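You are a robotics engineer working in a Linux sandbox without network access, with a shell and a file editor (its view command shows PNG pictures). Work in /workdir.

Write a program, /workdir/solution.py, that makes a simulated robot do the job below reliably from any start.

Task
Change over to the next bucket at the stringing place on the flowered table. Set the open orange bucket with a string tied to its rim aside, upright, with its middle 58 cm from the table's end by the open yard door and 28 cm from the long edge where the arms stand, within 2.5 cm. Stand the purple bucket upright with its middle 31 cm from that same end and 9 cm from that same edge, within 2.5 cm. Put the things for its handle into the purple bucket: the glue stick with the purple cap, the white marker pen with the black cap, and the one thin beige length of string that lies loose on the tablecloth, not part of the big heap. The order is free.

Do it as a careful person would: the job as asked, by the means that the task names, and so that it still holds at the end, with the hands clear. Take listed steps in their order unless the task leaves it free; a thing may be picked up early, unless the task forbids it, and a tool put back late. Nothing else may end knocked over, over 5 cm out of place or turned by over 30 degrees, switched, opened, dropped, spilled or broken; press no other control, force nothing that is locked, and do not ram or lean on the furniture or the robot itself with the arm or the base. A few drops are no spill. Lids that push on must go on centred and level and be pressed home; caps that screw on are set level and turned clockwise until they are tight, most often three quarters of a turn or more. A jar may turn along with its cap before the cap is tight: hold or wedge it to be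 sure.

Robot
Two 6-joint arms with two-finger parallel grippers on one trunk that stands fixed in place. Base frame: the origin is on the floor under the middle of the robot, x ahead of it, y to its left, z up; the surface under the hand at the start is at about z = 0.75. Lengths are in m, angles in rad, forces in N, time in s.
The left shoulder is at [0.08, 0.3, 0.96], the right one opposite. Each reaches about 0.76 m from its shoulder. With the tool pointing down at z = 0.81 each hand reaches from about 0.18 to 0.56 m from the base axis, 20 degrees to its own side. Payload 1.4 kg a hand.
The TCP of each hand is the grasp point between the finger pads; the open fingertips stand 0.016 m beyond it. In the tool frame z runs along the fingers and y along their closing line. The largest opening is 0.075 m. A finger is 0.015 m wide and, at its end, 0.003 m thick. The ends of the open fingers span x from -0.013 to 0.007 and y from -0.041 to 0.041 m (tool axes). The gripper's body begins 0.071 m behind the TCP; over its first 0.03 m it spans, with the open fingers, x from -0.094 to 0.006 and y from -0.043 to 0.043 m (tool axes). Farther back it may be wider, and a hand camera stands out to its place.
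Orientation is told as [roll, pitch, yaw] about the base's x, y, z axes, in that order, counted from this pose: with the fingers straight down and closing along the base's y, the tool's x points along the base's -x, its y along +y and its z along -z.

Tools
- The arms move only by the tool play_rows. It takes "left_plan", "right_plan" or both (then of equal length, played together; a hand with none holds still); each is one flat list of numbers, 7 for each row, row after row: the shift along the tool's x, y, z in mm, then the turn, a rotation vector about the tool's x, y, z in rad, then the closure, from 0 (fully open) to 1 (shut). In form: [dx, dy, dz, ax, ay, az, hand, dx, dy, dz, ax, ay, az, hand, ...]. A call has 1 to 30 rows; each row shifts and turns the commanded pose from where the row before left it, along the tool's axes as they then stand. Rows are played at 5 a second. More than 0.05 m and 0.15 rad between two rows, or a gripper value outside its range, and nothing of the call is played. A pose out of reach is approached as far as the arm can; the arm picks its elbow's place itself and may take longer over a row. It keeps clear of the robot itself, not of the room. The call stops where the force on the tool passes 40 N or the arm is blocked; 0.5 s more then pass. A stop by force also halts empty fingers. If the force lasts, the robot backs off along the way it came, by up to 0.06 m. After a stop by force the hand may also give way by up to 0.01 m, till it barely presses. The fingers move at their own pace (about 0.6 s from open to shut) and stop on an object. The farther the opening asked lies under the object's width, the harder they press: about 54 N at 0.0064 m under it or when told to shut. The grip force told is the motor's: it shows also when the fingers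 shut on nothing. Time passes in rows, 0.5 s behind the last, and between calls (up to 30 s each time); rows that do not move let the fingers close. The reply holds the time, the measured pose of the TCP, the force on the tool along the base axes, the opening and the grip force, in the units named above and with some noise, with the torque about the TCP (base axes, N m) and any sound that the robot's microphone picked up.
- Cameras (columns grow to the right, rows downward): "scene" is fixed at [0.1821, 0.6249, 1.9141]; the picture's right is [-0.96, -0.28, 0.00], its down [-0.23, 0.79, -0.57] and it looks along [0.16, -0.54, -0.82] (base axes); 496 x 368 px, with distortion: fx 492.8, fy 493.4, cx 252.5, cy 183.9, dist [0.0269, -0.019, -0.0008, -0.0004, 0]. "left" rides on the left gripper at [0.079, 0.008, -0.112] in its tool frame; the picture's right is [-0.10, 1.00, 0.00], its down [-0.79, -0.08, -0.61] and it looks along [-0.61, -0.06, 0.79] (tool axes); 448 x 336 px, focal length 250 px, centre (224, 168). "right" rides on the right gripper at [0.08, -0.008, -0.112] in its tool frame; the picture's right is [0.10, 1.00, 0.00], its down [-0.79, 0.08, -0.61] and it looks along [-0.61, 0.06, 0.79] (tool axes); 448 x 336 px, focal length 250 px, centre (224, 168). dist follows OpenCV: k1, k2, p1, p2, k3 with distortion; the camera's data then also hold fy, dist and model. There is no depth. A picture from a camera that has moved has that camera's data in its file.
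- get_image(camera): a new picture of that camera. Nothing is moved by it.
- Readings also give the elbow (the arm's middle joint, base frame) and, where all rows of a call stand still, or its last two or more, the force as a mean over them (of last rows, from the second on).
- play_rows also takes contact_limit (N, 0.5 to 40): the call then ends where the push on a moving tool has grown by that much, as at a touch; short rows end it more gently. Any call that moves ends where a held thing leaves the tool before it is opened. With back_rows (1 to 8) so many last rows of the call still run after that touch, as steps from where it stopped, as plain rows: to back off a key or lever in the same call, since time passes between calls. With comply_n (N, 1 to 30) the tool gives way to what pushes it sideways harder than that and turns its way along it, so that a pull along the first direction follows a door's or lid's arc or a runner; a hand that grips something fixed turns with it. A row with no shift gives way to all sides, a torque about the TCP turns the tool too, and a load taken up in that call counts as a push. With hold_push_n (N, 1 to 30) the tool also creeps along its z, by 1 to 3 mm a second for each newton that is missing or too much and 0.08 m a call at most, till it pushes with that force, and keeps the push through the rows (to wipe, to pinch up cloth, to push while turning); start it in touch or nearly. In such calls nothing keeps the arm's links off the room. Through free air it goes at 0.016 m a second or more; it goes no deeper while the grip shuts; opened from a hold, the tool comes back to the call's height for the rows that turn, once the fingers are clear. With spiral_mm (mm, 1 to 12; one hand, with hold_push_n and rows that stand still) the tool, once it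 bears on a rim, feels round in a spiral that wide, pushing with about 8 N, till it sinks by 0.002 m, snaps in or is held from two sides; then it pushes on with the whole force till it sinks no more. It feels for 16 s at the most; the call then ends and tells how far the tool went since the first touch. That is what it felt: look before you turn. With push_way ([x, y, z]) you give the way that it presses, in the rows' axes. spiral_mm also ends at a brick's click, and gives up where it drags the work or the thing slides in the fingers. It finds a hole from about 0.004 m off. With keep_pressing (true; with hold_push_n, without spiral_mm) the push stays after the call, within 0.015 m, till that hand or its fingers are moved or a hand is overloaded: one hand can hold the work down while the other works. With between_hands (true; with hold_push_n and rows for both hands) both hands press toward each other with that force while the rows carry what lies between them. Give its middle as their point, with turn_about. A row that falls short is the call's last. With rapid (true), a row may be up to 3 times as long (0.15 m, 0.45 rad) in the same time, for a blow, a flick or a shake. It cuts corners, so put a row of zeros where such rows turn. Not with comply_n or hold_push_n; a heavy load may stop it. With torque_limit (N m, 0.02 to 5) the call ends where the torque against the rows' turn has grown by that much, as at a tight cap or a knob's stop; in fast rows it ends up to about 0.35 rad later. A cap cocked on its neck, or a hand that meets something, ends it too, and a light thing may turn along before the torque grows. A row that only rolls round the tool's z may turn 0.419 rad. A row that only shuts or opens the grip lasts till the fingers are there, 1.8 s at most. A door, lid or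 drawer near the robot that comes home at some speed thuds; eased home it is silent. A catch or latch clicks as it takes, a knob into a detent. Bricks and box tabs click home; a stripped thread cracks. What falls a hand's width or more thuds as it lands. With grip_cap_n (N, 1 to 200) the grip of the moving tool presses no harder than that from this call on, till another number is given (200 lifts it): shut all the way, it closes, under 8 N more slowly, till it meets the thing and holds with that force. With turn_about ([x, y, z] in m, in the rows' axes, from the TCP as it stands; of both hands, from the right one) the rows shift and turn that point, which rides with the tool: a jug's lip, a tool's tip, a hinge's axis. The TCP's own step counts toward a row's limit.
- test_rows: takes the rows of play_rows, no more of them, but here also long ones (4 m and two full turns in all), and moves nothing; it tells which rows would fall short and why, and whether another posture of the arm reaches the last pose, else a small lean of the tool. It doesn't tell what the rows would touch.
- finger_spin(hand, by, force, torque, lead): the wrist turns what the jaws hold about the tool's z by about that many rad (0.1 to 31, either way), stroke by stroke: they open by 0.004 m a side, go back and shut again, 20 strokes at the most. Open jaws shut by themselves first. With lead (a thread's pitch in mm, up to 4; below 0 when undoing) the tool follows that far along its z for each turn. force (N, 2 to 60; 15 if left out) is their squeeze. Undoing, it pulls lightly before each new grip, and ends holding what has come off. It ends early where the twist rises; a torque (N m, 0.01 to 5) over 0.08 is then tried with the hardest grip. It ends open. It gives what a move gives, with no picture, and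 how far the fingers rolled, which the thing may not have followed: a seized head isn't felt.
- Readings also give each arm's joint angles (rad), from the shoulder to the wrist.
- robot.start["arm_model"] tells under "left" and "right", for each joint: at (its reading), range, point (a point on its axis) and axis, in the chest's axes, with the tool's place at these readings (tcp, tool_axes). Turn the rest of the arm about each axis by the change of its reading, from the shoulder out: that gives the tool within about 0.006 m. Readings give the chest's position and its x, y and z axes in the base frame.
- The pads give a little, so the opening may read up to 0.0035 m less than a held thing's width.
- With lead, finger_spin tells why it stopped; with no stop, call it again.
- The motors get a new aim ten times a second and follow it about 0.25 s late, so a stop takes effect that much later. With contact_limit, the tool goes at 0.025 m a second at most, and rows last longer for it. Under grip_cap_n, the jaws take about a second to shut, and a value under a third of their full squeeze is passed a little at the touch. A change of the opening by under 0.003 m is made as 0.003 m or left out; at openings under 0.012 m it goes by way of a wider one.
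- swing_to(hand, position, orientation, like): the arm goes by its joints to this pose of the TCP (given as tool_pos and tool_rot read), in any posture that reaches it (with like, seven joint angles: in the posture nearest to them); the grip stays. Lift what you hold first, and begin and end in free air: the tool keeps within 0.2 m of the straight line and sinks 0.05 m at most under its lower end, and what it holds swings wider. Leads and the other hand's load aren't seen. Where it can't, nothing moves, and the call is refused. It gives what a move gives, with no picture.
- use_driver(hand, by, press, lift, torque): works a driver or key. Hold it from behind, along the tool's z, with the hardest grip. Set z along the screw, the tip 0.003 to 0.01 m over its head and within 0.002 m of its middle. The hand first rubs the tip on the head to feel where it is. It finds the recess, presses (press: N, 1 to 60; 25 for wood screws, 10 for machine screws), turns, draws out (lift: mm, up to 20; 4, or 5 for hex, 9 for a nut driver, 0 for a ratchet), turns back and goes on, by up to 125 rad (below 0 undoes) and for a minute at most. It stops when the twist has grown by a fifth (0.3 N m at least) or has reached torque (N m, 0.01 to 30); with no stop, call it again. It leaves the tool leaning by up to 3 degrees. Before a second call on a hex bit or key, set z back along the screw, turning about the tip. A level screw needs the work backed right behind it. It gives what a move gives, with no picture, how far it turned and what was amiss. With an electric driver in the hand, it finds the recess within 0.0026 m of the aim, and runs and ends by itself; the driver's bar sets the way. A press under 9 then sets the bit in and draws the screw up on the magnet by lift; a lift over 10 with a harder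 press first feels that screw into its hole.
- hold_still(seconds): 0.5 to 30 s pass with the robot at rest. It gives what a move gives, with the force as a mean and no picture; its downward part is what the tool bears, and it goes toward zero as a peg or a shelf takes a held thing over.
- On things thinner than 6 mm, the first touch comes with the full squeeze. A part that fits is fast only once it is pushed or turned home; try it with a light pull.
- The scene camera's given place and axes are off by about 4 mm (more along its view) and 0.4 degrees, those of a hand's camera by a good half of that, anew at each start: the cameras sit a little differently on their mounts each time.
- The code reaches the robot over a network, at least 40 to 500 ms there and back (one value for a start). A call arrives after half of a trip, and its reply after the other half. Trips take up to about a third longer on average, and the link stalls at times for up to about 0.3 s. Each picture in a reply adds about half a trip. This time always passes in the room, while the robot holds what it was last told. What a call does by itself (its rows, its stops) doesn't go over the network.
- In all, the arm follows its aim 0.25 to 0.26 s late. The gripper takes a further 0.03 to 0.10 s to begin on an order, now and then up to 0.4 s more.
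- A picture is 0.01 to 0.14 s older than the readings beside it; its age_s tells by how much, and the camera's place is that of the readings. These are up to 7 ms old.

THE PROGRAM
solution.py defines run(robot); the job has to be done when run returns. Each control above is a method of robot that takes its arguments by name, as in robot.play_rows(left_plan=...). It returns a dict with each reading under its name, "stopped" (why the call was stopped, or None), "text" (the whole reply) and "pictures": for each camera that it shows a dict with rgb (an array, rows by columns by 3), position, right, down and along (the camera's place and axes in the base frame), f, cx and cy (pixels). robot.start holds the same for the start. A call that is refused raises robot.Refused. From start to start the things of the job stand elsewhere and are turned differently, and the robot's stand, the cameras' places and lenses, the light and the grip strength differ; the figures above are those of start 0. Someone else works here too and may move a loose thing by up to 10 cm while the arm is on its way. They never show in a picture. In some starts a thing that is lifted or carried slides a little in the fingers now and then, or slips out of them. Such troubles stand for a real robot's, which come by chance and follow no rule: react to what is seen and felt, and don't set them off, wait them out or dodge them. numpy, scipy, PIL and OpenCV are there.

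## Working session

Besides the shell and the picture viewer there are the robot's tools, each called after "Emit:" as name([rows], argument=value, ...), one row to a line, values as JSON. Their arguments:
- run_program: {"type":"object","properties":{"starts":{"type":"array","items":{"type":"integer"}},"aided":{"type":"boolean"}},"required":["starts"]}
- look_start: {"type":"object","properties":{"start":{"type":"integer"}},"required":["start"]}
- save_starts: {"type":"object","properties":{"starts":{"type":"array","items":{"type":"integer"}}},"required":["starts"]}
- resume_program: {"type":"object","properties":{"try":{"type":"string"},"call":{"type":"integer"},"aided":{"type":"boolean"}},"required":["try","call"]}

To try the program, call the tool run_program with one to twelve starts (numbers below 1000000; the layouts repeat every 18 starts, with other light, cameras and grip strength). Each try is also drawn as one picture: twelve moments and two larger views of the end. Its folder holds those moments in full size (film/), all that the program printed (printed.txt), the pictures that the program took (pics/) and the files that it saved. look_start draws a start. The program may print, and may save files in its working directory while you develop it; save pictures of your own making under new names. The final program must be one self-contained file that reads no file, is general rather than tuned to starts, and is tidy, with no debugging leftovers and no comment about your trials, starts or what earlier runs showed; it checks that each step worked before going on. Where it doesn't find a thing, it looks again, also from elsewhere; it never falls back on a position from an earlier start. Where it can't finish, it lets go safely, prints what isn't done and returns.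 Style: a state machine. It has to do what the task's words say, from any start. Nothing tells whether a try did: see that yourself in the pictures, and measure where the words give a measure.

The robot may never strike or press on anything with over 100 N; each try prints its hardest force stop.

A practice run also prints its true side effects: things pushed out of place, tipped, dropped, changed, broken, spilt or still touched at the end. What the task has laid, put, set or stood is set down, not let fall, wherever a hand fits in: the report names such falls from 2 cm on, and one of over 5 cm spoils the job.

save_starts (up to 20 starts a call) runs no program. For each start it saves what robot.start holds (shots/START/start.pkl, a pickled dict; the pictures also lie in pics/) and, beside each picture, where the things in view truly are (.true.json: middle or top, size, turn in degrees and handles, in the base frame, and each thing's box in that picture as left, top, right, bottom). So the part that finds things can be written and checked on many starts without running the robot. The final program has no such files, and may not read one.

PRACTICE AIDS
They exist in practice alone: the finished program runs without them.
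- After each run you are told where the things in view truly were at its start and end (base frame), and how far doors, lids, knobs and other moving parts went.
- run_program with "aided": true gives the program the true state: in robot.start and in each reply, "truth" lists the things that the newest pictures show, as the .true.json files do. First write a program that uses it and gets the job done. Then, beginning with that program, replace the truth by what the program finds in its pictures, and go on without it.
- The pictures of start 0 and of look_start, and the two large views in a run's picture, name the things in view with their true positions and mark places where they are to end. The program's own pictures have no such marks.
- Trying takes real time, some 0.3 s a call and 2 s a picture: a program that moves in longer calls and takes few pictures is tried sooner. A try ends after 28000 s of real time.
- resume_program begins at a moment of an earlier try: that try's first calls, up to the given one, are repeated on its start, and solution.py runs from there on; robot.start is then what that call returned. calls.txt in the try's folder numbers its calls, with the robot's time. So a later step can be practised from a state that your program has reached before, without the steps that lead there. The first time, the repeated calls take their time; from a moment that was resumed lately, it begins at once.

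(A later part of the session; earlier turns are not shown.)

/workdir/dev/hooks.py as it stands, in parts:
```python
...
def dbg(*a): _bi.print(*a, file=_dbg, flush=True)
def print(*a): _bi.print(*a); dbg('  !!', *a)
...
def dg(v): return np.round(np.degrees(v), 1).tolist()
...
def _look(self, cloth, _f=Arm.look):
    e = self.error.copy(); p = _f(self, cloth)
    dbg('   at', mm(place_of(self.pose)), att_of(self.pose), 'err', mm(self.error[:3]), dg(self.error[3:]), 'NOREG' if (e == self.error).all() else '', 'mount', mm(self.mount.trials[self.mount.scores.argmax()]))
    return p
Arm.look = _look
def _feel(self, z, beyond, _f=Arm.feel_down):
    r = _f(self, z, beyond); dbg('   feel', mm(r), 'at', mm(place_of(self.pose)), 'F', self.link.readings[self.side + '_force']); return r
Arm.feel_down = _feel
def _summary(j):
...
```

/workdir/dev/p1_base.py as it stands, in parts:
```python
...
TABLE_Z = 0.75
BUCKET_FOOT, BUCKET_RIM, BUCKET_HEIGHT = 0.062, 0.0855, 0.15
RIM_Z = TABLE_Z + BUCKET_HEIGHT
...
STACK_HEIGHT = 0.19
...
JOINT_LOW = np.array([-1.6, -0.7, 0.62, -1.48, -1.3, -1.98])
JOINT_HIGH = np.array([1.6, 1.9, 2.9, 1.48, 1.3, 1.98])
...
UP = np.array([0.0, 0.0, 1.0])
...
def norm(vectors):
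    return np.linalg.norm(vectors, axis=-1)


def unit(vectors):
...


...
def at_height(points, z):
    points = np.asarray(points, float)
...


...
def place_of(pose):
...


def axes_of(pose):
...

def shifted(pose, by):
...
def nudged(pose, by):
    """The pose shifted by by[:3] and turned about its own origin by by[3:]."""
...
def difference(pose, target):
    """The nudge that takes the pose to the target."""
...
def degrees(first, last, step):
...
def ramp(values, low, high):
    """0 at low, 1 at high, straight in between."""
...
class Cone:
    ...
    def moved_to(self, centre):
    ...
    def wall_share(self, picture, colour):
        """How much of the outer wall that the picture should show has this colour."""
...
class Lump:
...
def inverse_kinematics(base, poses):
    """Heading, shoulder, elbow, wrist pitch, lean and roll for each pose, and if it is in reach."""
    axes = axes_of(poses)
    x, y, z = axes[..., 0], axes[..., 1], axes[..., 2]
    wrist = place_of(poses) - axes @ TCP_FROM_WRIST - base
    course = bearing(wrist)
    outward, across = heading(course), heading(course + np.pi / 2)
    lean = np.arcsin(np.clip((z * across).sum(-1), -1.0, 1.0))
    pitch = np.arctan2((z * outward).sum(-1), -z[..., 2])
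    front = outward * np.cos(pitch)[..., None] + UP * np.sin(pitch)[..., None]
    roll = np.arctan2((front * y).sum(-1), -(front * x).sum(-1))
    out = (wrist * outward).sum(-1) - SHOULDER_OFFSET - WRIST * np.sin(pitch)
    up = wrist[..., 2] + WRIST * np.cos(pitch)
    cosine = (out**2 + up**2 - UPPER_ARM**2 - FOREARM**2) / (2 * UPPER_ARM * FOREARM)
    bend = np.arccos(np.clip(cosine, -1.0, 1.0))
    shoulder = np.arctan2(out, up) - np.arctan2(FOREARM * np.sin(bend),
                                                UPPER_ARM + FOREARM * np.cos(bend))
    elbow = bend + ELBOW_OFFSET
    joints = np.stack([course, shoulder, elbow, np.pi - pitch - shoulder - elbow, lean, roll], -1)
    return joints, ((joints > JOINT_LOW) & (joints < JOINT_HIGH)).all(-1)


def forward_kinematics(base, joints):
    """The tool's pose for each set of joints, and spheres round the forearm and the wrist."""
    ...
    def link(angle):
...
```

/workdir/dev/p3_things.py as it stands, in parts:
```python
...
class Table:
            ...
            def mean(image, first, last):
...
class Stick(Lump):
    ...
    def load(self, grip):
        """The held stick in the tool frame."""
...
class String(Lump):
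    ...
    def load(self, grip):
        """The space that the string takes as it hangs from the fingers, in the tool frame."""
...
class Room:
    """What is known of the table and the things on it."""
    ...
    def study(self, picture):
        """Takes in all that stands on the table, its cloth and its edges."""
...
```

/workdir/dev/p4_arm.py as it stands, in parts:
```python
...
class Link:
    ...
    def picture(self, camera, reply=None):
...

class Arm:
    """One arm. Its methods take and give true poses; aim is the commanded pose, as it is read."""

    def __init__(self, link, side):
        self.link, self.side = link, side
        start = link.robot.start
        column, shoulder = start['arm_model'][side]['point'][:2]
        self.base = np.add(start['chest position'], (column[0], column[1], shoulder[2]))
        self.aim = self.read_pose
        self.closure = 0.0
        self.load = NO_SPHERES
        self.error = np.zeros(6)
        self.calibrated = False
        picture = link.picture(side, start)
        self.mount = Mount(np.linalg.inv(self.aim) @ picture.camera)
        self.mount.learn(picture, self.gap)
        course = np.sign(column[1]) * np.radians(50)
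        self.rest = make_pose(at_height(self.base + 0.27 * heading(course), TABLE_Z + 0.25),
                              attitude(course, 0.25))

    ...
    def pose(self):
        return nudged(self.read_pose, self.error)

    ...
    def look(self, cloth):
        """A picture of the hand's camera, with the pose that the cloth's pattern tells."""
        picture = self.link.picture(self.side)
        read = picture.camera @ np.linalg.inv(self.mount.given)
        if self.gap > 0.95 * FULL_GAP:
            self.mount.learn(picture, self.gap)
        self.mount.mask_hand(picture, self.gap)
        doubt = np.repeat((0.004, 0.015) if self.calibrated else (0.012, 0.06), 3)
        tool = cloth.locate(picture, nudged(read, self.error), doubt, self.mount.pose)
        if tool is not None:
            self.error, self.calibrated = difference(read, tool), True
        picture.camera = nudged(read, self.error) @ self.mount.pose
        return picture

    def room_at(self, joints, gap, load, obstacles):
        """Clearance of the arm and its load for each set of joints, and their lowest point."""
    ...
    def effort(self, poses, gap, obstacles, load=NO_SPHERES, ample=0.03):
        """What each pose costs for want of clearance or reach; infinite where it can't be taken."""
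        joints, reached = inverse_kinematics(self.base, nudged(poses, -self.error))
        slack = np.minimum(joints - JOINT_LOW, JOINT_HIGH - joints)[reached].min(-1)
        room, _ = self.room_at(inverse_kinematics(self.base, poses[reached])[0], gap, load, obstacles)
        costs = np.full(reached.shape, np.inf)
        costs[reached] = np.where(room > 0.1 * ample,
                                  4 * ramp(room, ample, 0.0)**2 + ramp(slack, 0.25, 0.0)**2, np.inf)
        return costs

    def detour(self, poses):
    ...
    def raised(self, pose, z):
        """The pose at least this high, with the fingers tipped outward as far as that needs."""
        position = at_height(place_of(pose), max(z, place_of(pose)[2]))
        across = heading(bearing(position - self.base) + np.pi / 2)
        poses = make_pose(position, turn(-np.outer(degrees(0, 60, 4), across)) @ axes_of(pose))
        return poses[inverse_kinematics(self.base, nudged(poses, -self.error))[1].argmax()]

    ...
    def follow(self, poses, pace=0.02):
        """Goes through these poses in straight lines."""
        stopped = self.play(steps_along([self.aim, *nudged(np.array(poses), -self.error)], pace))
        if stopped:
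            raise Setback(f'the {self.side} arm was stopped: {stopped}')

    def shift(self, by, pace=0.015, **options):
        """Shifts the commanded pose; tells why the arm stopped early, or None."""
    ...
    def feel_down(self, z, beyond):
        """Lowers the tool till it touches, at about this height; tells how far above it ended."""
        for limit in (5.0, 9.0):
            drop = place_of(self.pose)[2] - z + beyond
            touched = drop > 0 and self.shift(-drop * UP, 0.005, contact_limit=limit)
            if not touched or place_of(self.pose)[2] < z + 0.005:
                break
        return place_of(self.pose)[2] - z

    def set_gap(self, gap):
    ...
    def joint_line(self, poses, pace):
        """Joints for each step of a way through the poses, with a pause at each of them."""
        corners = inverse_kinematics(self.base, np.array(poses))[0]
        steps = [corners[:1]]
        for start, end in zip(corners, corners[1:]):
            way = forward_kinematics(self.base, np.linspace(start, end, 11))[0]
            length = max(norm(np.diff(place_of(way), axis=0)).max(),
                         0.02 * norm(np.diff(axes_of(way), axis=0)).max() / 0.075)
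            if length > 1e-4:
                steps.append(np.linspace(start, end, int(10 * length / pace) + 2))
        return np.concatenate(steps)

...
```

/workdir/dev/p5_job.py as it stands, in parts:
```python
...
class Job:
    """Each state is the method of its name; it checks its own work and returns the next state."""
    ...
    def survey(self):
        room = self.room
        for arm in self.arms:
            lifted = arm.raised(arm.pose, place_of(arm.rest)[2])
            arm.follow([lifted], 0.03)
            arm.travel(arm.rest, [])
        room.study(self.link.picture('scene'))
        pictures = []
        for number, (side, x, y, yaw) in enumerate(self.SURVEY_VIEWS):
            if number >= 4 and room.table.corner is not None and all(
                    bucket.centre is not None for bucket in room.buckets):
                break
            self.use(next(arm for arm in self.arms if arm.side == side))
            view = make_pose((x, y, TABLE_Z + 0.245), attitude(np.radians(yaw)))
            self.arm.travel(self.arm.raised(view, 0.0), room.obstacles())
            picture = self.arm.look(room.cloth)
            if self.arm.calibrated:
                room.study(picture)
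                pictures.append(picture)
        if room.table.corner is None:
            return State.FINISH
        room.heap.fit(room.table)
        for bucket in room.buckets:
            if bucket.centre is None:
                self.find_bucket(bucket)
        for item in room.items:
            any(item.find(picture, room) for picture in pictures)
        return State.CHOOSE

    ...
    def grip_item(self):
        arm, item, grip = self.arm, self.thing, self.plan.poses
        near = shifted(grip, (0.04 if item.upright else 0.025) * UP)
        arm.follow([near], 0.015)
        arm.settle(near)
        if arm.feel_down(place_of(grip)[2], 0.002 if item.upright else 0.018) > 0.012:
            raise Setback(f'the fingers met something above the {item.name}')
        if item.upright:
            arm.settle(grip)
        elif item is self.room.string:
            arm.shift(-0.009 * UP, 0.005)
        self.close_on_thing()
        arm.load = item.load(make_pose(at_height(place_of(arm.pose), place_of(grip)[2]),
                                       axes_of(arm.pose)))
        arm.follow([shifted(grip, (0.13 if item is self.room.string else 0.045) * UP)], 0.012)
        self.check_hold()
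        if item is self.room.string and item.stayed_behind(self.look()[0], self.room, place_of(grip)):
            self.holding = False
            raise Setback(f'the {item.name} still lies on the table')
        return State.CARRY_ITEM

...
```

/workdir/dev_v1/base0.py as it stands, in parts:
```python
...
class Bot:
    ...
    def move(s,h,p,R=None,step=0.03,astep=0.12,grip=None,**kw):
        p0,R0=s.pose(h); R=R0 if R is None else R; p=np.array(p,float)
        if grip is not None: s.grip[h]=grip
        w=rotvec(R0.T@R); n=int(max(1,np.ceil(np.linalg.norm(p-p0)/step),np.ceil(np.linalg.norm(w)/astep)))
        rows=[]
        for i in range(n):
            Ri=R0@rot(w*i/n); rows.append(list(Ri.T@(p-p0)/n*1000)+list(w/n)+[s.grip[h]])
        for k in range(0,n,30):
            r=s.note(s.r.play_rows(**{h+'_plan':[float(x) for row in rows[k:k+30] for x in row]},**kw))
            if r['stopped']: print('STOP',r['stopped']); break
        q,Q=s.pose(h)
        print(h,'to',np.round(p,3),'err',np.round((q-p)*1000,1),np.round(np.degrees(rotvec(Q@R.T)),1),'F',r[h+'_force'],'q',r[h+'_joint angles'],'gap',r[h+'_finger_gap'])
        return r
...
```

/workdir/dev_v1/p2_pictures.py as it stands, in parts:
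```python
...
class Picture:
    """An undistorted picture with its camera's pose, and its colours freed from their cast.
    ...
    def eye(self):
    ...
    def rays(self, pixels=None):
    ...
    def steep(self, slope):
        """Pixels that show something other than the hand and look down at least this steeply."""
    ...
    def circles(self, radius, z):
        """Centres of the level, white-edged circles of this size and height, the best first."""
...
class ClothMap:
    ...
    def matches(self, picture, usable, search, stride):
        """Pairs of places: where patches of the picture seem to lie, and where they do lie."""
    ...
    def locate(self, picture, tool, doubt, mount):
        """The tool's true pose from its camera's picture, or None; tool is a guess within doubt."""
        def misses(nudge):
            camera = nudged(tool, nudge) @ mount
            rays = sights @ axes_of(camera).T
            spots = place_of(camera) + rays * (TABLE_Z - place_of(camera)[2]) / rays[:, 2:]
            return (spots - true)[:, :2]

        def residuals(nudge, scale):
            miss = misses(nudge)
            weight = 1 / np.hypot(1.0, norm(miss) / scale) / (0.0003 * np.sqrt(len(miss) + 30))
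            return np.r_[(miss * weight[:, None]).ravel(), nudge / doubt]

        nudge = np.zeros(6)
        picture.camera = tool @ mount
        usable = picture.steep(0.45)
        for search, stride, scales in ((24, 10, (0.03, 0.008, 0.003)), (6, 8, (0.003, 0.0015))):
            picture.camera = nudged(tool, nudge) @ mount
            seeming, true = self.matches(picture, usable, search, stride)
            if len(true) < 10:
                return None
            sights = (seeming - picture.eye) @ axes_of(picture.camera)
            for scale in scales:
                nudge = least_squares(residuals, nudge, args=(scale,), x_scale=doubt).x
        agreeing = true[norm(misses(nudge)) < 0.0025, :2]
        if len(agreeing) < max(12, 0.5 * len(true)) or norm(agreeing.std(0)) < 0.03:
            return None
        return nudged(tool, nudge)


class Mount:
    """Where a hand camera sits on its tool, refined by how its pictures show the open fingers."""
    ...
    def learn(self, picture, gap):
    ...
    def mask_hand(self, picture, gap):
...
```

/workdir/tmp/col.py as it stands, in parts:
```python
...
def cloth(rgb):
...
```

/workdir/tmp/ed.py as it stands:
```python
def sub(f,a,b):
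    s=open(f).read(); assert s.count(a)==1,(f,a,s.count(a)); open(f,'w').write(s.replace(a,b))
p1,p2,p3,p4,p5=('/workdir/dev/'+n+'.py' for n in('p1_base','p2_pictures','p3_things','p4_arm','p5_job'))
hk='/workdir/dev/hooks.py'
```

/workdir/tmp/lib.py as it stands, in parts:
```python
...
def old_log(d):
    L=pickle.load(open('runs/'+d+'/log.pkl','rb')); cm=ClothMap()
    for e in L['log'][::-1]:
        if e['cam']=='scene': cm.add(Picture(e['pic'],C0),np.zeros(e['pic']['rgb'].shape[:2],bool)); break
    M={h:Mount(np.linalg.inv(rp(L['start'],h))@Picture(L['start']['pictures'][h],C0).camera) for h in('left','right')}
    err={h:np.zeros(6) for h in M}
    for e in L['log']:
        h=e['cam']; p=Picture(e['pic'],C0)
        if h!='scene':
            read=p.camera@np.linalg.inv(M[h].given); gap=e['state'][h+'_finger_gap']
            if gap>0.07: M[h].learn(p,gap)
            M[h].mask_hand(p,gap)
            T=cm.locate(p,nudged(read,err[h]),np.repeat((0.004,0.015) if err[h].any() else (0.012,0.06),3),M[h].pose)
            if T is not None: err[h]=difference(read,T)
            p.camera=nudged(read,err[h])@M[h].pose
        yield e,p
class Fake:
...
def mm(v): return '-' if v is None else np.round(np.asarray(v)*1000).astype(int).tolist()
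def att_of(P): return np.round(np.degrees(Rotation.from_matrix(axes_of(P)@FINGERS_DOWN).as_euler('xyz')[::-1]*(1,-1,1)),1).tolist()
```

```bash
cd /workdir; grep -n "FIND_ITEM marker" -A45 runs/009_start1/dbg.txt | cut -c1-175 | head -60; cat > tmp/t_fb.py <<'E'
exec(open('/workdir/tmp/lib.py').read())
L=pickle.load(open(sys.argv[1]+'/log.pkl','rb')); r=Room()
print('stacks',mm(L['stacks']))
for i,e in enumerate(L['log'][:int(sys.argv[2])]):
    p=Picture(e['pic'],e['cast']); p.camera=e['camera']; p.valid=np.unpackbits(e['valid'])[:p.valid.size].reshape(p.valid.shape)>0
    print(i,e['cam'],[(mm(c[:2]),round(float(unit(at_height(c,RIM_Z)-p.eye)[2]),2),[round(float(b.moved_to(c).wall_share(p,b.colour(p))),2) for b in r.buckets]) for c in p.circles(BUCKET_RIM,RIM_Z)],'S',[mm(c[:2]) for c in p.circles(BUCKET_FOOT,TABLE_Z+STACK_HEIGHT)])
E
python tmp/t_fb.py runs/009_start7 8
```

```text
124:FIND_ITEM marker pen t 300.5
125-  pic 25 left O[557,-150,826]t0 P[290,126,825]t0 G[277,92,807]t0 M[270,-130,759]t0 S[275,134,759]tNone
126-   at [294, -118, 927] [44.1, -15.1, -0.9] err [-3, 2, -2] [2.7, -0.6, -1.8]  mount [1, -1, 5]
127-    O[551,-151,750] P[281,122,750] S[277,299,750] G[271,90,804] M[264,-134,759] cpu 1.9
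128-REACH_ITEM marker pen t 303.8
129-  pic 26 right O[557,-150,826]t0 P[290,126,825]t0 G[277,92,807]t0 M[270,-130,759]t0 S[275,134,759]tNone
130-   at [283, -136, 864] [-0.2, -15.1, 0.4] err [-6, -1, 6] [2.6, -4.8, -1.9] NOREG mount [0, -3, 0]
131-    O[551,-151,750] P[281,122,750] S[277,299,750] G[271,90,804] M[269,-137,759] cpu 1.1
132-   plan 3.69 right ([286, -136, 766], [0.6, -15.0, 0.0])
133-GRIP_ITEM marker pen t 319.9
134-  stop: stopped in row 5 (right hand): touch 5.0
135-  stop: stopped in row 5 (right hand): touch 9.0
136-   feel 16 at [285, -136, 782] F [-0.8, -0.7, 0.2]
137-   gap 0.0498
138-  !! GRIP_ITEM: the fingers met something above the marker pen
139-RECOVER marker pen t 325.3
140-    O[551,-151,750] P[281,122,750] S[277,299,750] G[271,90,804] M[269,-137,759] cpu 0.0
141-CHOOSE marker pen t 328.6
142:FIND_ITEM marker pen t 328.6
143-  pic 27 right O[557,-150,826]t0 P[290,126,825]t0 G[277,92,807]t0 M[270,-130,759]t0 S[275,134,759]tNone
144-   at [291, -162, 907] [-45.1, -15.1, -0.1] err [-5, -2, -2] [1.7, -4.4, -2.1]  mount [0, -3, 0]
145-    O[551,-151,750] P[281,122,750] S[277,299,750] G[271,90,804] M[263,-135,759] cpu 1.7
146-REACH_ITEM marker pen t 332.4
147-  pic 28 right O[557,-150,826]t0 P[290,126,825]t0 G[277,92,807]t0 M[270,-130,759]t0 S[275,134,759]tNone
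148-   at [282, -129, 861] [-0.4, -15.4, 1.3] err [-7, 3, -8] [2.0, -4.2, -2.4]  mount [0, -3, 0]
149-    O[551,-151,750] P[281,122,750] S[277,299,750] G[271,90,804] M[264,-133,759] cpu 1.1
150-   plan 3.29 right ([281, -133, 766], [1.0, -15.0, 0.0])
151-GRIP_ITEM marker pen t 340.3
152-  stop: stopped in row 7 (right hand): touch 5.0
153-   feel 1 at [280, -133, 767] F [1.8, 1.1, -0.4]
154-   gap 0.0186
155-CARRY_ITEM marker pen t 348.4
156-  pic 29 right O[557,-150,826]t0 P[290,126,825]t0 G[277,92,807]t0 M[283,135,992]t42 S[275,134,759]tNone
157-   at [290, 125, 995] [-1.9, 27.0, 11.2] err [-11, 9, -12] [4.0, -2.4, -1.4]  mount [0, -3, 0]
158-   plan 2.82 right ([280, 124, 994], [16.8, 27.8, 3.2]) ([297, 130, 832], [18.2, 25.0, 0.0])
159-   gap 0.0186
160-STOW_ITEM marker pen t 361.0
161-  stop: stopped in row 2 (right hand): touch 5.0
162-   feel 3 at [299, 130, 835] F [0.3, 0.1, 1.4]
163-CHECK_ITEM marker pen t 375.9
164-  pic 30 left O[557,-150,826]t0 P[290,127,825]t0 G[277,92,807]t0 M[291,126,780]t11 S[276,134,759]tNone
165-   at [293, 125, 965] [43.8, -17.6, -0.7] err [-6, -1, 0] [1.9, 0.1, -2.2]  mount [1, -1, 5]
166-CHOOSE marker pen t 385.8
167-REACH_BUCKET orange bucket t 385.8
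168-  pic 31 right O[557,-150,826]t0 P[290,127,825]t0 G[277,92,807]t0 M[291,126,780]t11 S[276,134,759]tNone
169-   at [461, -173, 967] [-72.6, 2.8, 12.9] err [-6, -2, 1] [1.1, -5.0, -1.9]  mount [0, -3, 0]
170-    O[547,-152,750] P[282,122,750] S[277,299,750] G[271,90,804] M[293,128,820] cpu 1.6
171-   plan 0.12 right ([467, -167, 887], [-73.1, -0.0, 11.0]) ([393, -161, 887], [-68.8, -0.0, 11.0])
172-GRIP_BUCKET orange bucket t 395.8
173-   feel -3 at [470, -166, 884] F [0.7, -0.7, 1.0]
174-   gap 0.0034
175-CARRY_BUCKET orange bucket t 406.2
176-   gap 0.0034
177-SET_BUCKET_DOWN orange bucket t 410.5
178-  stop: stopped in row 6 (right hand): touch 5.0
179-   feel -2 at [397, -159, 885] F [0.7, -0.2, -1.1]
180-  pic 32 right O[482,-135,826]t0 P[290,127,825]t0 G[277,92,807]t0 M[291,126,780]t11 S[276,134,759]tNone
181-   at [400, -160, 943] [-69.3, -1.4, 11.6] err [-6, -1, 3] [1.4, -4.6, -1.7]  mount [0, -3, 0]
182-    O[474,-137,750] P[282,122,750] S[277,299,750] G[271,90,804] M[293,128,820] cpu 0.8
183-CHOOSE orange bucket t 418.0
stacks [[507, 136, 750]]
0 scene [([364, -86], -0.62, [0.26, 0.0]), ([541, -46], -0.72, [0.0, 0.74])] S [[507, 136], [160, 343]]
1 right [] S [[307, -224], [230, 58]]
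2 right [([364, -88], -0.99, [0.0, 0.0]), ([539, -48], -0.73, [0.0, 0.19])] S [[361, -92], [497, -56]]
3 left [([548, 127], -0.7, [0.18, 0.0]), ([389, 413], -0.69, [0.0, 0.0])] S [[507, 134], [356, 364]]
4 left [([544, 124], -0.75, [0.06, 0.0])] S [[506, 133], [366, 311]]
5 left [([522, 139], -0.73, [0.61, 0.0])] S [[502, 136], [320, 128]]
6 right [([538, -48], -0.65, [0.0, 0.48]), ([363, -88], -0.94, [0.0, 0.0])] S [[366, -103]]
7 left [([387, 446], -0.71, [0.0, 0.0])] S [[380, 399], [708, 249]]
```

```bash
cd /workdir; cat > tmp/t_err.py <<'E'
exec(open('/workdir/tmp/lib.py').read())
out={}
for d in sys.argv[1:]:
    L=pickle.load(open(d+'/log.pkl','rb')); j=Job(Fake(L['start'])); r=j.room
    A={a.side:a for a in j.arms}; rows=[]
    pics=[]
    for e in L['log']:
        p=Picture(e['pic'],e['cast']); pics.append(p)
        if e['cam']!='scene' and e['state'][e['cam']+'_finger_gap']>0.071: A[e['cam']].mount.learn(Picture(e['pic'],e['cast']),e['state'][e['cam']+'_finger_gap'])
    r.study(pics[0])
    for i,(e,p) in enumerate(zip(L['log'],pics)):
        h=e['cam']
        if h=='scene': continue
        a=A[h]; read=p.camera@np.linalg.inv(a.mount.given); a.mount.mask_hand(p,e['state'][h+'_finger_gap'])
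        guess=e['camera']@np.linalg.inv(a.mount.pose)
        T=r.cloth.locate(p,guess,np.repeat((0.02,0.08),3),a.mount.pose)
        if T is None: continue
        p.camera=T@a.mount.pose
        s,t=r.cloth.matches(p,p.steep(0.45),6,8); ok=norm(s-t)<0.0025
        rows.append(dict(i=i,h=h,read=read,T=T,n=int(ok.sum()),spread=norm(t[ok].std(0)),q=inverse_kinematics(a.base,read)[0],base=a.base,mount=a.mount.pose,sights=(s[ok]-p.eye)@axes_of(p.camera),true=t[ok],jq=e['state'][h+'_joint angles']))
    out[d]=rows
    print(d)
    for x in rows:
        if d==sys.argv[1]: e=difference(x['read'],x['T']); print(x['i'],x['h'][0],x['n'],mm(x['spread']),mm(place_of(x['read'])),att_of(x['read']),mm(e[:3]),np.round(np.degrees(e[3:]),1))
pickle.dump(out,open('tmp/err.pkl','wb'))
E
python tmp/t_err.py runs/009_start1 runs/009_start4 runs/009_start7 runs/008_start7
```

```text
runs/009_start1
1 r 165 133 [379, -332, 996] [64.7, 0.1, -0.1] [-9, -3, 2] [ 0.5 -5.3 -2.4]
2 r 194 133 [398, -129, 993] [-67.8, -1.5, -0.8] [-5, -1, 6] [ 2.1 -4.2 -2.2]
4 l 45 91 [372, 209, 994] [84.8, -0.1, 0.4] [-6, 0, 4] [ 1.3  1.9 -1.8]
5 l 28 82 [402, 203, 993] [-73.0, 1.8, 2.1] [-7, -1, 4] [ 2.1  0.8 -2. ]
6 r 70 83 [425, -102, 993] [32.0, 11.5, 0.2] [-6, 7, 3] [ 2.4 -3.3 -2.1]
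7 l 42 46 [441, 296, 994] [61.9, -0.4, -2.6] [-9, -2, 3] [ 1.   1.8 -2. ]
8 r 44 116 [243, -62, 945] [-35.2, -1.4, 6.9] [-12, 6, 2] [ 3.4 -3.5 -1.9]
9 r 39 70 [468, -166, 936] [-69.4, 1.4, 5.8] [-4, -1, 7] [ 1.5 -4.3 -2. ]
10 r 31 48 [413, -3, 942] [-48.3, -1.8, 6.9] [-10, 3, 13] [ 3.9 -3.5 -2.3]
11 l 13 191 [457, 38, 969] [-147.1, -15.6, 2.8] [-3, -1, 3] [ 2.9  0.5 -1.6]
12 l 43 96 [420, 92, 940] [-119.3, 1.0, 12.2] [-4, -4, -1] [ 3.   0.9 -2.6]
13 l 32 230 [225, 184, 943] [-125.7, 1.4, 12.1] [-2, 1, 4] [ 2.8  0.  -2.2]
14 l 23 53 [265, 297, 913] [-88.4, -2.2, 0.1] [-8, 2, 3] [ 0.7  0.7 -1.5]
15 l 18 46 [267, 305, 861] [-68.1, 21.8, -0.2] [-10, 0, 4] [ 1.5  0.7 -1.7]
16 l 17 40 [269, 305, 891] [-67.6, 21.9, -0.3] [-11, -2, 0] [ 1.2  0.9 -1.4]
17 l 78 206 [291, 126, 1063] [-52.3, 13.2, 2.2] [-9, 3, 2] [ 2.6 -0.6 -1.5]
19 r 66 123 [256, -263, 957] [-103.5, -11.8, -2.6] [-8, -14, 1] [-0.1 -5.4 -2.2]
20 r 84 212 [218, -188, 945] [-42.5, 10.8, -2.9] [-9, 6, 4] [ 3.3 -3.9 -2.3]
21 r 72 201 [273, -244, 890] [-42.2, 14.0, -4.9] [-6, 0, 5] [ 2.4 -4.9 -1.9]
24 l 15 263 [310, 91, 960] [45.5, -7.9, -2.0] [-5, -3, 1] [ 2.8  0.4 -1.7]
25 l 77 116 [296, -120, 929] [45.5, -17.4, -2.6] [-4, 1, -3] [ 3.  -1.  -1.8]
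26 r 23 57 [289, -135, 859] [0.8, -19.9, -2.3] [-9, 2, -7] [ 2.9 -5.  -2.1]
27 r 61 118 [297, -159, 910] [-44.3, -17.1, -4.6] [-7, -1, -4] [ 1.2 -5.1 -2.1]
28 r 23 52 [288, -133, 869] [1.4, -19.6, -0.7] [-8, 3, -9] [ 2.  -4.7 -2.3]
29 r 18 230 [300, 117, 1007] [1.5, 24.6, 6.8] [-19, 10, 4] [ 4.7 -1.5 -1.4]
30 l 20 251 [299, 126, 965] [45.6, -18.9, -2.2] [-5, 1, 1] [ 1.5  0.3 -2.1]
31 r 46 68 [467, -171, 965] [-70.5, 2.1, 7.8] [-3, -3, 10] [ 2.1 -4.  -2.3]
32 r 38 171 [406, -159, 939] [-67.7, -1.9, 6.9] [-4, -1, 11] [ 2.3 -3.7 -1.8]
runs/009_start4
runs/009_start7
runs/008_start7
```

```bash
cd /workdir; cat > tmp/t_err2.py <<'E'
exec(open('/workdir/tmp/lib.py').read())
D=pickle.load(open('tmp/err.pkl','rb'))
def model(x,p):
    P0=forward_kinematics(x['base'],x['q'])[0]; P1=forward_kinematics(x['base'],x['q']+p[:6])[0]
    d=difference(P0,P1); d[:3]+=p[6:9]
    return d
def miss(x,T):
    cam=T@x['mount']; rays=x['sights']@axes_of(cam).T
    return (place_of(cam)+rays*(TABLE_Z-place_of(cam)[2])/rays[:,2:]-x['true'])[:,:2]
def info(x):
    J=np.stack([(miss(x,nudged(x['T'],1e-4*e))-miss(x,x['T'])).ravel()/1e-4 for e in np.eye(6)],1)
    H=J.T@J/(0.0003**2*(x['n']+30))
    C=np.linalg.inv(H)+np.diag(np.repeat((0.0012,0.004),3)**2)
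    return np.linalg.cholesky(np.linalg.inv(C)).T
prior=np.r_[[0.06]*6,[0.008]*3]
for d,rows in D.items():
    for h in('left','right'):
        R=[x for x in rows if x['h']==h]
        if len(R)<4: continue
        for x in R: x['e']=difference(x['read'],x['T']); x['W']=info(x)
        def fit(R): return least_squares(lambda p:np.concatenate([x['W']@(model(x,p)-x['e']) for x in R]+[p/prior]),np.zeros(9)).x
        p=fit(R)
        res=np.array([model(x,p)-x['e'] for x in R]); prev=np.array([a['e']-b['e'] for a,b in zip(R,R[1:])])
        cau=np.array([model(R[i],fit(R[:i]))-R[i]['e'] for i in range(2,len(R))])
        f=lambda r:(np.round(np.sqrt((r[:,:3]**2).mean(0))*1000,1).tolist(),np.round(np.degrees(np.sqrt((r[:,3:]**2).mean(0))),1).tolist())
        print(d,h,len(R),np.round(np.degrees(p[:6]),1),mm(p[6:]),'\n  fit',f(res),'causal',f(cau),'prev',f(prev))
E
python tmp/t_err2.py
```

```text
runs/009_start1 left 13 [-0.   0.3  0.2  1.3  1.5  2.1] [-2, -6, 4] 
  fit ([2.6, 2.0, 1.5], [0.5, 0.5, 0.4]) causal ([3.1, 2.3, 1.6], [0.6, 0.6, 0.5]) prev ([3.1, 3.1, 2.9], [1.1, 1.0, 0.4])
runs/009_start1 right 15 [-0.1  0.2 -1.3 -3.6  0.6  2. ] [-25, -8, -1] 
  fit ([1.9, 1.9, 3.3], [0.4, 0.6, 0.2]) causal ([2.1, 2.3, 3.4], [0.5, 0.6, 0.2]) prev ([6.3, 8.9, 6.7], [2.1, 1.4, 0.4])
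runs/009_start4 left 10 [-0.1 -0.  -0.9  1.9 -0.1 -2.2] [2, -2, -4] 
  fit ([1.6, 1.8, 2.3], [0.5, 0.3, 0.3]) causal ([2.6, 1.8, 2.9], [0.5, 0.4, 0.2]) prev ([4.2, 2.7, 3.0], [0.7, 0.3, 0.3])
runs/009_start4 right 9 [ 0.  -0.3  0.  -1.6 -0.1 -2.9] [-9, -4, 1] 
  fit ([1.5, 1.4, 2.2], [0.4, 0.5, 0.4]) causal ([2.1, 1.9, 3.5], [0.4, 0.6, 0.5]) prev ([2.4, 3.1, 3.8], [0.8, 1.0, 0.7])
runs/009_start7 left 5 [ 0.2 -0.3 -1.6  1.3 -0.7  0.2] [-4, 6, -5] 
  fit ([1.4, 1.4, 1.0], [0.3, 0.6, 0.1]) causal ([3.0, 2.4, 0.6], [0.5, 1.1, 0.1]) prev ([1.9, 2.7, 1.1], [0.2, 0.8, 0.1])
runs/009_start7 right 9 [ 0.4  0.  -0.7  0.2 -2.  -2.7] [-4, 6, -1] 
  fit ([1.2, 1.7, 2.2], [0.4, 0.5, 0.1]) causal ([1.3, 1.9, 3.3], [0.4, 0.6, 0.1]) prev ([3.5, 1.9, 3.8], [0.9, 0.6, 0.8])
runs/008_start7 left 15 [ 0.4  0.8 -1.1  0.3 -0.5  0.5] [-5, 3, 0] 
  fit ([1.5, 2.0, 2.2], [0.5, 0.3, 0.2]) causal ([1.7, 2.3, 2.2], [0.5, 0.3, 0.3]) prev ([1.5, 2.8, 2.5], [0.5, 0.6, 0.3])
runs/008_start7 right 15 [ 0.3  0.2 -0.4  0.1 -1.9 -2.8] [-4, 6, 2] 
  fit ([1.6, 1.8, 4.2], [0.6, 0.5, 0.3]) causal ([2.0, 2.1, 4.9], [0.7, 0.6, 0.3]) prev ([4.5, 2.3, 4.3], [0.7, 0.8, 0.6])
```

```bash
cd /workdir; cat > tmp/t_err3.py <<'E'
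exec(open('/workdir/tmp/t_err2.py').read().split('prior=np')[0])
def basis(x):
    P0=forward_kinematics(x['base'],x['q'])[0]
    J=np.stack([difference(P0,forward_kinematics(x['base'],x['q']+1e-4*e)[0])/1e-4 for e in np.eye(6)],1)
    B=np.r_[np.eye(3),np.zeros((3,3))]; Tl=np.r_[axes_of(P0),np.zeros((3,3))]
    com=place_of(P0)-axes_of(P0)@[0.044,0,0.12]
    lever=(J[:3]+np.cross(J[3:].T,com-place_of(P0)).T)[2]
    flex=J*lever
    Rb=np.r_[np.stack([np.cross(e,place_of(P0)-[.4,0,.75]) for e in np.eye(3)],1),np.eye(3)]
    Rt=np.r_[np.zeros((3,3)),axes_of(P0)]
    return np.hstack([J,B,Tl,flex,Rb,Rt])
def trial(name,pr):
    prior=np.concatenate([np.broadcast_to(v,n) for v,n in zip(pr,(6,3,3,6,3,3))])+1e-9
    allr=[]
    for d,rows in D.items():
        for h in('left','right'):
            R=[x for x in rows if x['h']==h]; C=np.diag(prior**2); p=np.zeros(len(prior))
            for k,x in enumerate(R):
                if 'B' not in x: x['B']=basis(x); x['e']=difference(x['read'],x['T']); x['W']=info(x)
                B=x['B']; r=x['e']-B@p
                if k>=2: allr.append(r)
                K=C@B.T@np.linalg.inv(B@C@B.T+np.linalg.inv(x['W'].T@x['W'])); p=p+K@r; C=C-K@B@C
    r=np.array(allr); print(name,np.round(np.sqrt((r[:,:3]**2).mean(0))*1000,2),np.round(np.degrees(np.sqrt((r[:,3:]**2).mean(0))),2))
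trial('M0',(0.06,0.008,0,0,0,0))
trial('M1',(0.06,0.02,0,0,0,0))
q=[.005,.01,.02,.04,.04,.04]
trial('M1q',(q,0.02,0,0,0,0))
trial('M2',(q,0.008,0.01,0,0,0))
trial('M2b',(q,0.015,0.01,0,0,0))
trial('M3',(q,0.015,0.01,0.05,0,0))
trial('M3b',(q,0.015,0.0,0.05,0,0))
trial('M4',(q,0.015,0.01,0,0.007,0))
trial('M5',(q,0.015,0.01,0,0.007,0.01))
trial('M6',(q,0.015,0.0,0,0.007,0.0))
trial('M7',(q,0.015,0.01,0.1,0.007,0.01))
trial('M8',(0.03,0.015,0.01,0,0,0))
E
python tmp/t_err3.py
```

```text
M0 [2.23 2.14 3.21] [0.52 0.56 0.32]
M1 [2.19 2.14 3.2 ] [0.52 0.55 0.32]
M1q [2.01 2.09 3.12] [0.52 0.53 0.32]
M2 [2.39 2.27 3.07] [0.51 0.58 0.32]
M2b [2.35 2.23 3.06] [0.51 0.57 0.31]
M3 [2.36 2.21 3.08] [0.5  0.56 0.31]
M3b [2.03 2.1  3.18] [0.51 0.52 0.32]
M4 [2.4  2.19 2.87] [0.49 0.56 0.32]
M5 [2.43 2.3  2.84] [0.48 0.57 0.32]
M6 [2.05 2.08 2.9 ] [0.5  0.53 0.32]
M7 [2.46 2.25 2.96] [0.47 0.55 0.32]
M8 [2.73 2.31 3.17] [0.51 0.57 0.32]
```

```bash
cd /workdir; python - <<'E'
exec(open('tmp/ed.py').read())
sub(p2,'''        """The tool's true pose from its camera's picture, or None; tool is a guess within doubt."""
''','''        """The nudge from a guess at the tool's pose to its true pose, and the doubt left; or None.

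        A doubt is the covariance of a nudge.
        """
''')
sub(p2,'''            return np.r_[(miss * weight[:, None]).ravel(), nudge / doubt]

        nudge = np.zeros(6)
''','''            return np.r_[(miss * weight[:, None]).ravel(), firmness @ nudge]

        nudge, firmness = np.zeros(6), np.linalg.inv(np.linalg.cholesky(doubt))
''')
sub(p2,'''                nudge = least_squares(residuals, nudge, args=(scale,), x_scale=doubt).x
''','''                fit = least_squares(residuals, nudge, args=(scale,), x_scale='jac')
                nudge = fit.x
''')
sub(p2,'''        return nudged(tool, nudge)


class Mount''','''        return nudge, np.linalg.inv(fit.jac.T @ fit.jac)


class Mount''')
sub(p4,'''class Arm:
''','''class Calibration:
    """How an arm's true pose differs from the read one: six joint offsets and a shift."""

    FIRST_DOUBT = np.array([0.007, 0.012, 0.025, 0.045, 0.045, 0.045, 0.02, 0.02, 0.02])
    DRIFT = np.repeat((0.002, 0.0007), (6, 3))
    UNEXPLAINED = np.repeat((0.001, 0.004), 3)

    def __init__(self, base):
        self.base = base
        self.offsets = np.zeros(9)
        self.doubt = np.diag(self.FIRST_DOUBT**2)
        self.done = False

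    def applied(self, poses, offsets):
        joints = inverse_kinematics(self.base, poses)[0]
        return forward_kinematics(self.base + offsets[6:], joints + offsets[:6])[0]

    def true(self, poses):
        return self.applied(poses, self.offsets)

    def read(self, poses):
        return self.applied(shifted(poses, -self.offsets[6:]), -self.offsets * np.repeat((1, 0), (6, 3)))

    def update(self, read, locate):
        """The true pose; a Kalman step learns from it if locate(guess, doubt) finds it."""
        guess = self.true(read)
        slopes = np.column_stack([difference(guess, self.applied(read, self.offsets + step)) / 1e-4
                                  for step in 1e-4 * np.eye(9)])
        self.doubt += np.diag(self.DRIFT**2)
        before = slopes @ self.doubt @ slopes.T + np.diag(self.UNEXPLAINED**2)
        found = locate(guess, before)
        if found is None:
            return guess
        nudge, after = found
        gain = self.doubt @ slopes.T @ np.linalg.inv(before)
        self.offsets += gain @ nudge
        self.doubt -= gain @ (before - after) @ gain.T
        self.done = True
        return nudged(guess, nudge)


class Arm:
''')
sub(p4,'''        self.error = np.zeros(6)
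        self.calibrated = False
''','''        self.calibration = Calibration(self.base)
''')
sub(p4,'return nudged(self.read_pose, self.error)','return self.calibration.true(self.read_pose)')
sub(p4,'''        doubt = np.repeat((0.004, 0.015) if self.calibrated else (0.012, 0.06), 3)
        tool = cloth.locate(picture, nudged(read, self.error), doubt, self.mount.pose)
        if tool is not None:
            self.error, self.calibrated = difference(read, tool), True
        picture.camera = nudged(read, self.error) @ self.mount.pose
        return picture
''','''        mount = self.mount.pose
        picture.camera = self.calibration.update(
            read, lambda guess, doubt: cloth.locate(picture, guess, doubt, mount)) @ mount
        return picture

    def slack(self, poses):
        """For each pose, how far the tightest joint is from its limit; negative if out of reach."""
        offsets = self.calibration.offsets
        joints = inverse_kinematics(self.base + offsets[6:], poses)[0] - offsets[:6]
        return np.minimum(joints - JOINT_LOW, JOINT_HIGH - joints).min(-1)
''')
sub(p4,'''        joints, reached = inverse_kinematics(self.base, nudged(poses, -self.error))
        slack = np.minimum(joints - JOINT_LOW, JOINT_HIGH - joints)[reached].min(-1)
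        room, _ = self.room_at(inverse_kinematics(self.base, poses[reached])[0], gap, load, obstacles)
        costs = np.full(reached.shape, np.inf)
        costs[reached] = np.where(room > 0.1 * ample,
                                  4 * ramp(room, ample, 0.0)**2 + ramp(slack, 0.25, 0.0)**2, np.inf)
        return costs
''','''        slack = self.slack(poses)
        reached = slack > 0.0
        room, _ = self.room_at(inverse_kinematics(self.base, poses[reached])[0], gap, load, obstacles)
        costs = np.where(reached, ramp(slack, 0.25, 0.0)**2, np.inf)
        costs[reached] += np.where(room > 0.1 * ample, 4 * ramp(room, ample, 0.0)**2, np.inf)
        return costs
''')
sub(p4,'''        return poses[inverse_kinematics(self.base, nudged(poses, -self.error))[1].argmax()]''','''        return poses[(self.slack(poses) > 0.0).argmax()]''')
sub(p4,'*nudged(np.array(poses), -self.error)]','*self.calibration.read(np.array(poses))]')
sub(p4,'''        """Lowers the tool till it touches, at about this height; tells how far above it ended."""
        for limit in (5.0, 9.0):
            drop = place_of(self.pose)[2] - z + beyond
            touched = drop > 0 and self.shift(-drop * UP, 0.005, contact_limit=limit)
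            if not touched or place_of(self.pose)[2] < z + 0.005:
                break
        return place_of(self.pose)[2] - z
''','''        """Lowers the tool till it bears on something, at about this height; tells how far above.

        The force readings are blurred by friction, so a touch is told by the tool not following.
        """
        height, stalls = place_of(self.pose)[2] - z, 0
        while height > -beyond and stalls < (1 if height < 0.005 else 2):
            step = np.clip(height - 0.008, 0.005, 0.012)
            stopped = self.shift(-step * UP, 0.007)
            before, height = height, place_of(self.pose)[2] - z
            stalls = stalls + 1 if before - height < 0.35 * step else 0
            if stopped:
                break
        return height
''')
sub(p1,'''    """Heading, shoulder, elbow, wrist pitch, lean and roll for each pose, and if it is in reach."""''','''    """Heading, shoulder, elbow, wrist pitch, lean and roll for each pose, whatever their limits."""''')
sub(p1,'''    joints = np.stack([course, shoulder, elbow, np.pi - pitch - shoulder - elbow, lean, roll], -1)
    return joints, ((joints > JOINT_LOW) & (joints < JOINT_HIGH)).all(-1)
''','''    return np.stack([course, shoulder, elbow, np.pi - pitch - shoulder - elbow, lean, roll], -1)
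''')
s=open(p4).read()
import re
s=s.replace('inverse_kinematics(self.base, poses)[0]','inverse_kinematics(self.base, poses)').replace('poses)[0] - offsets[:6]','poses) - offsets[:6]').replace('inverse_kinematics(self.base, poses[reached])[0]','inverse_kinematics(self.base, poses[reached])').replace('inverse_kinematics(self.base, np.array(poses))[0]','inverse_kinematics(self.base, np.array(poses))')
open(p4,'w').write(s)
sub(p5,'self.arm.calibrated','self.arm.calibration.done')
sub(p5,'''        elif item is self.room.string:
            arm.shift(-0.009 * UP, 0.005)
''','''        elif item is self.room.string:
            arm.shift(-0.004 * UP)
''')
sub(hk,'''    e = self.error.copy(); p = _f(self, cloth)
    dbg('   at', mm(place_of(self.pose)), att_of(self.pose), 'err', mm(self.error[:3]), dg(self.error[3:]), 'NOREG' if (e == self.error).all() else '', 'mount', mm(self.mount.trials[self.mount.scores.argmax()]))
''','''    o = self.calibration.offsets.copy(); g = self.pose; p = _f(self, cloth); e = difference(self.read_pose, self.pose); n = difference(g, self.pose)
    dbg('   at', mm(place_of(self.pose)), att_of(self.pose), 'err', mm(e[:3]), dg(e[3:]), 'NOREG' if (o == self.calibration.offsets).all() else ('new', mm(n[:3]), dg(norm(n[3:]))))
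''')
sub(hk,'''    r = _f(self, z, beyond); dbg('   feel', mm(r), 'at', mm(place_of(self.pose)), 'F', self.link.readings[self.side + '_force']); return r
''','''    T = [(mm(place_of(self.pose)[2] - z), self.link.readings[self.side + '_force'][2])]
    def sh(*a, **k):
        r = Arm.shift(self, *a, **k); T.append((mm(place_of(self.pose)[2] - z), self.link.readings[self.side + '_force'][2])); return r
    self.shift = sh
    try: r = _f(self, z, beyond)
    finally: del self.shift
    dbg('   feel', mm(r), 'at', mm(place_of(self.pose)), ' '.join(f'{a}/{b}' for a, b in T)); return r
''')
E
grep -n "inverse_kinematics\|self.error" dev/p*.py
```

```text
dev/p1_base.py:252:def inverse_kinematics(base, poses):
dev/p4_arm.py:40:        joints = inverse_kinematics(self.base, poses)
dev/p4_arm.py:115:        joints = inverse_kinematics(self.base + offsets[6:], poses) - offsets[:6]
dev/p4_arm.py:128:        room, _ = self.room_at(inverse_kinematics(self.base, poses[reached]), gap, load, obstacles)
dev/p4_arm.py:204:        corners = inverse_kinematics(self.base, np.array(poses))
```

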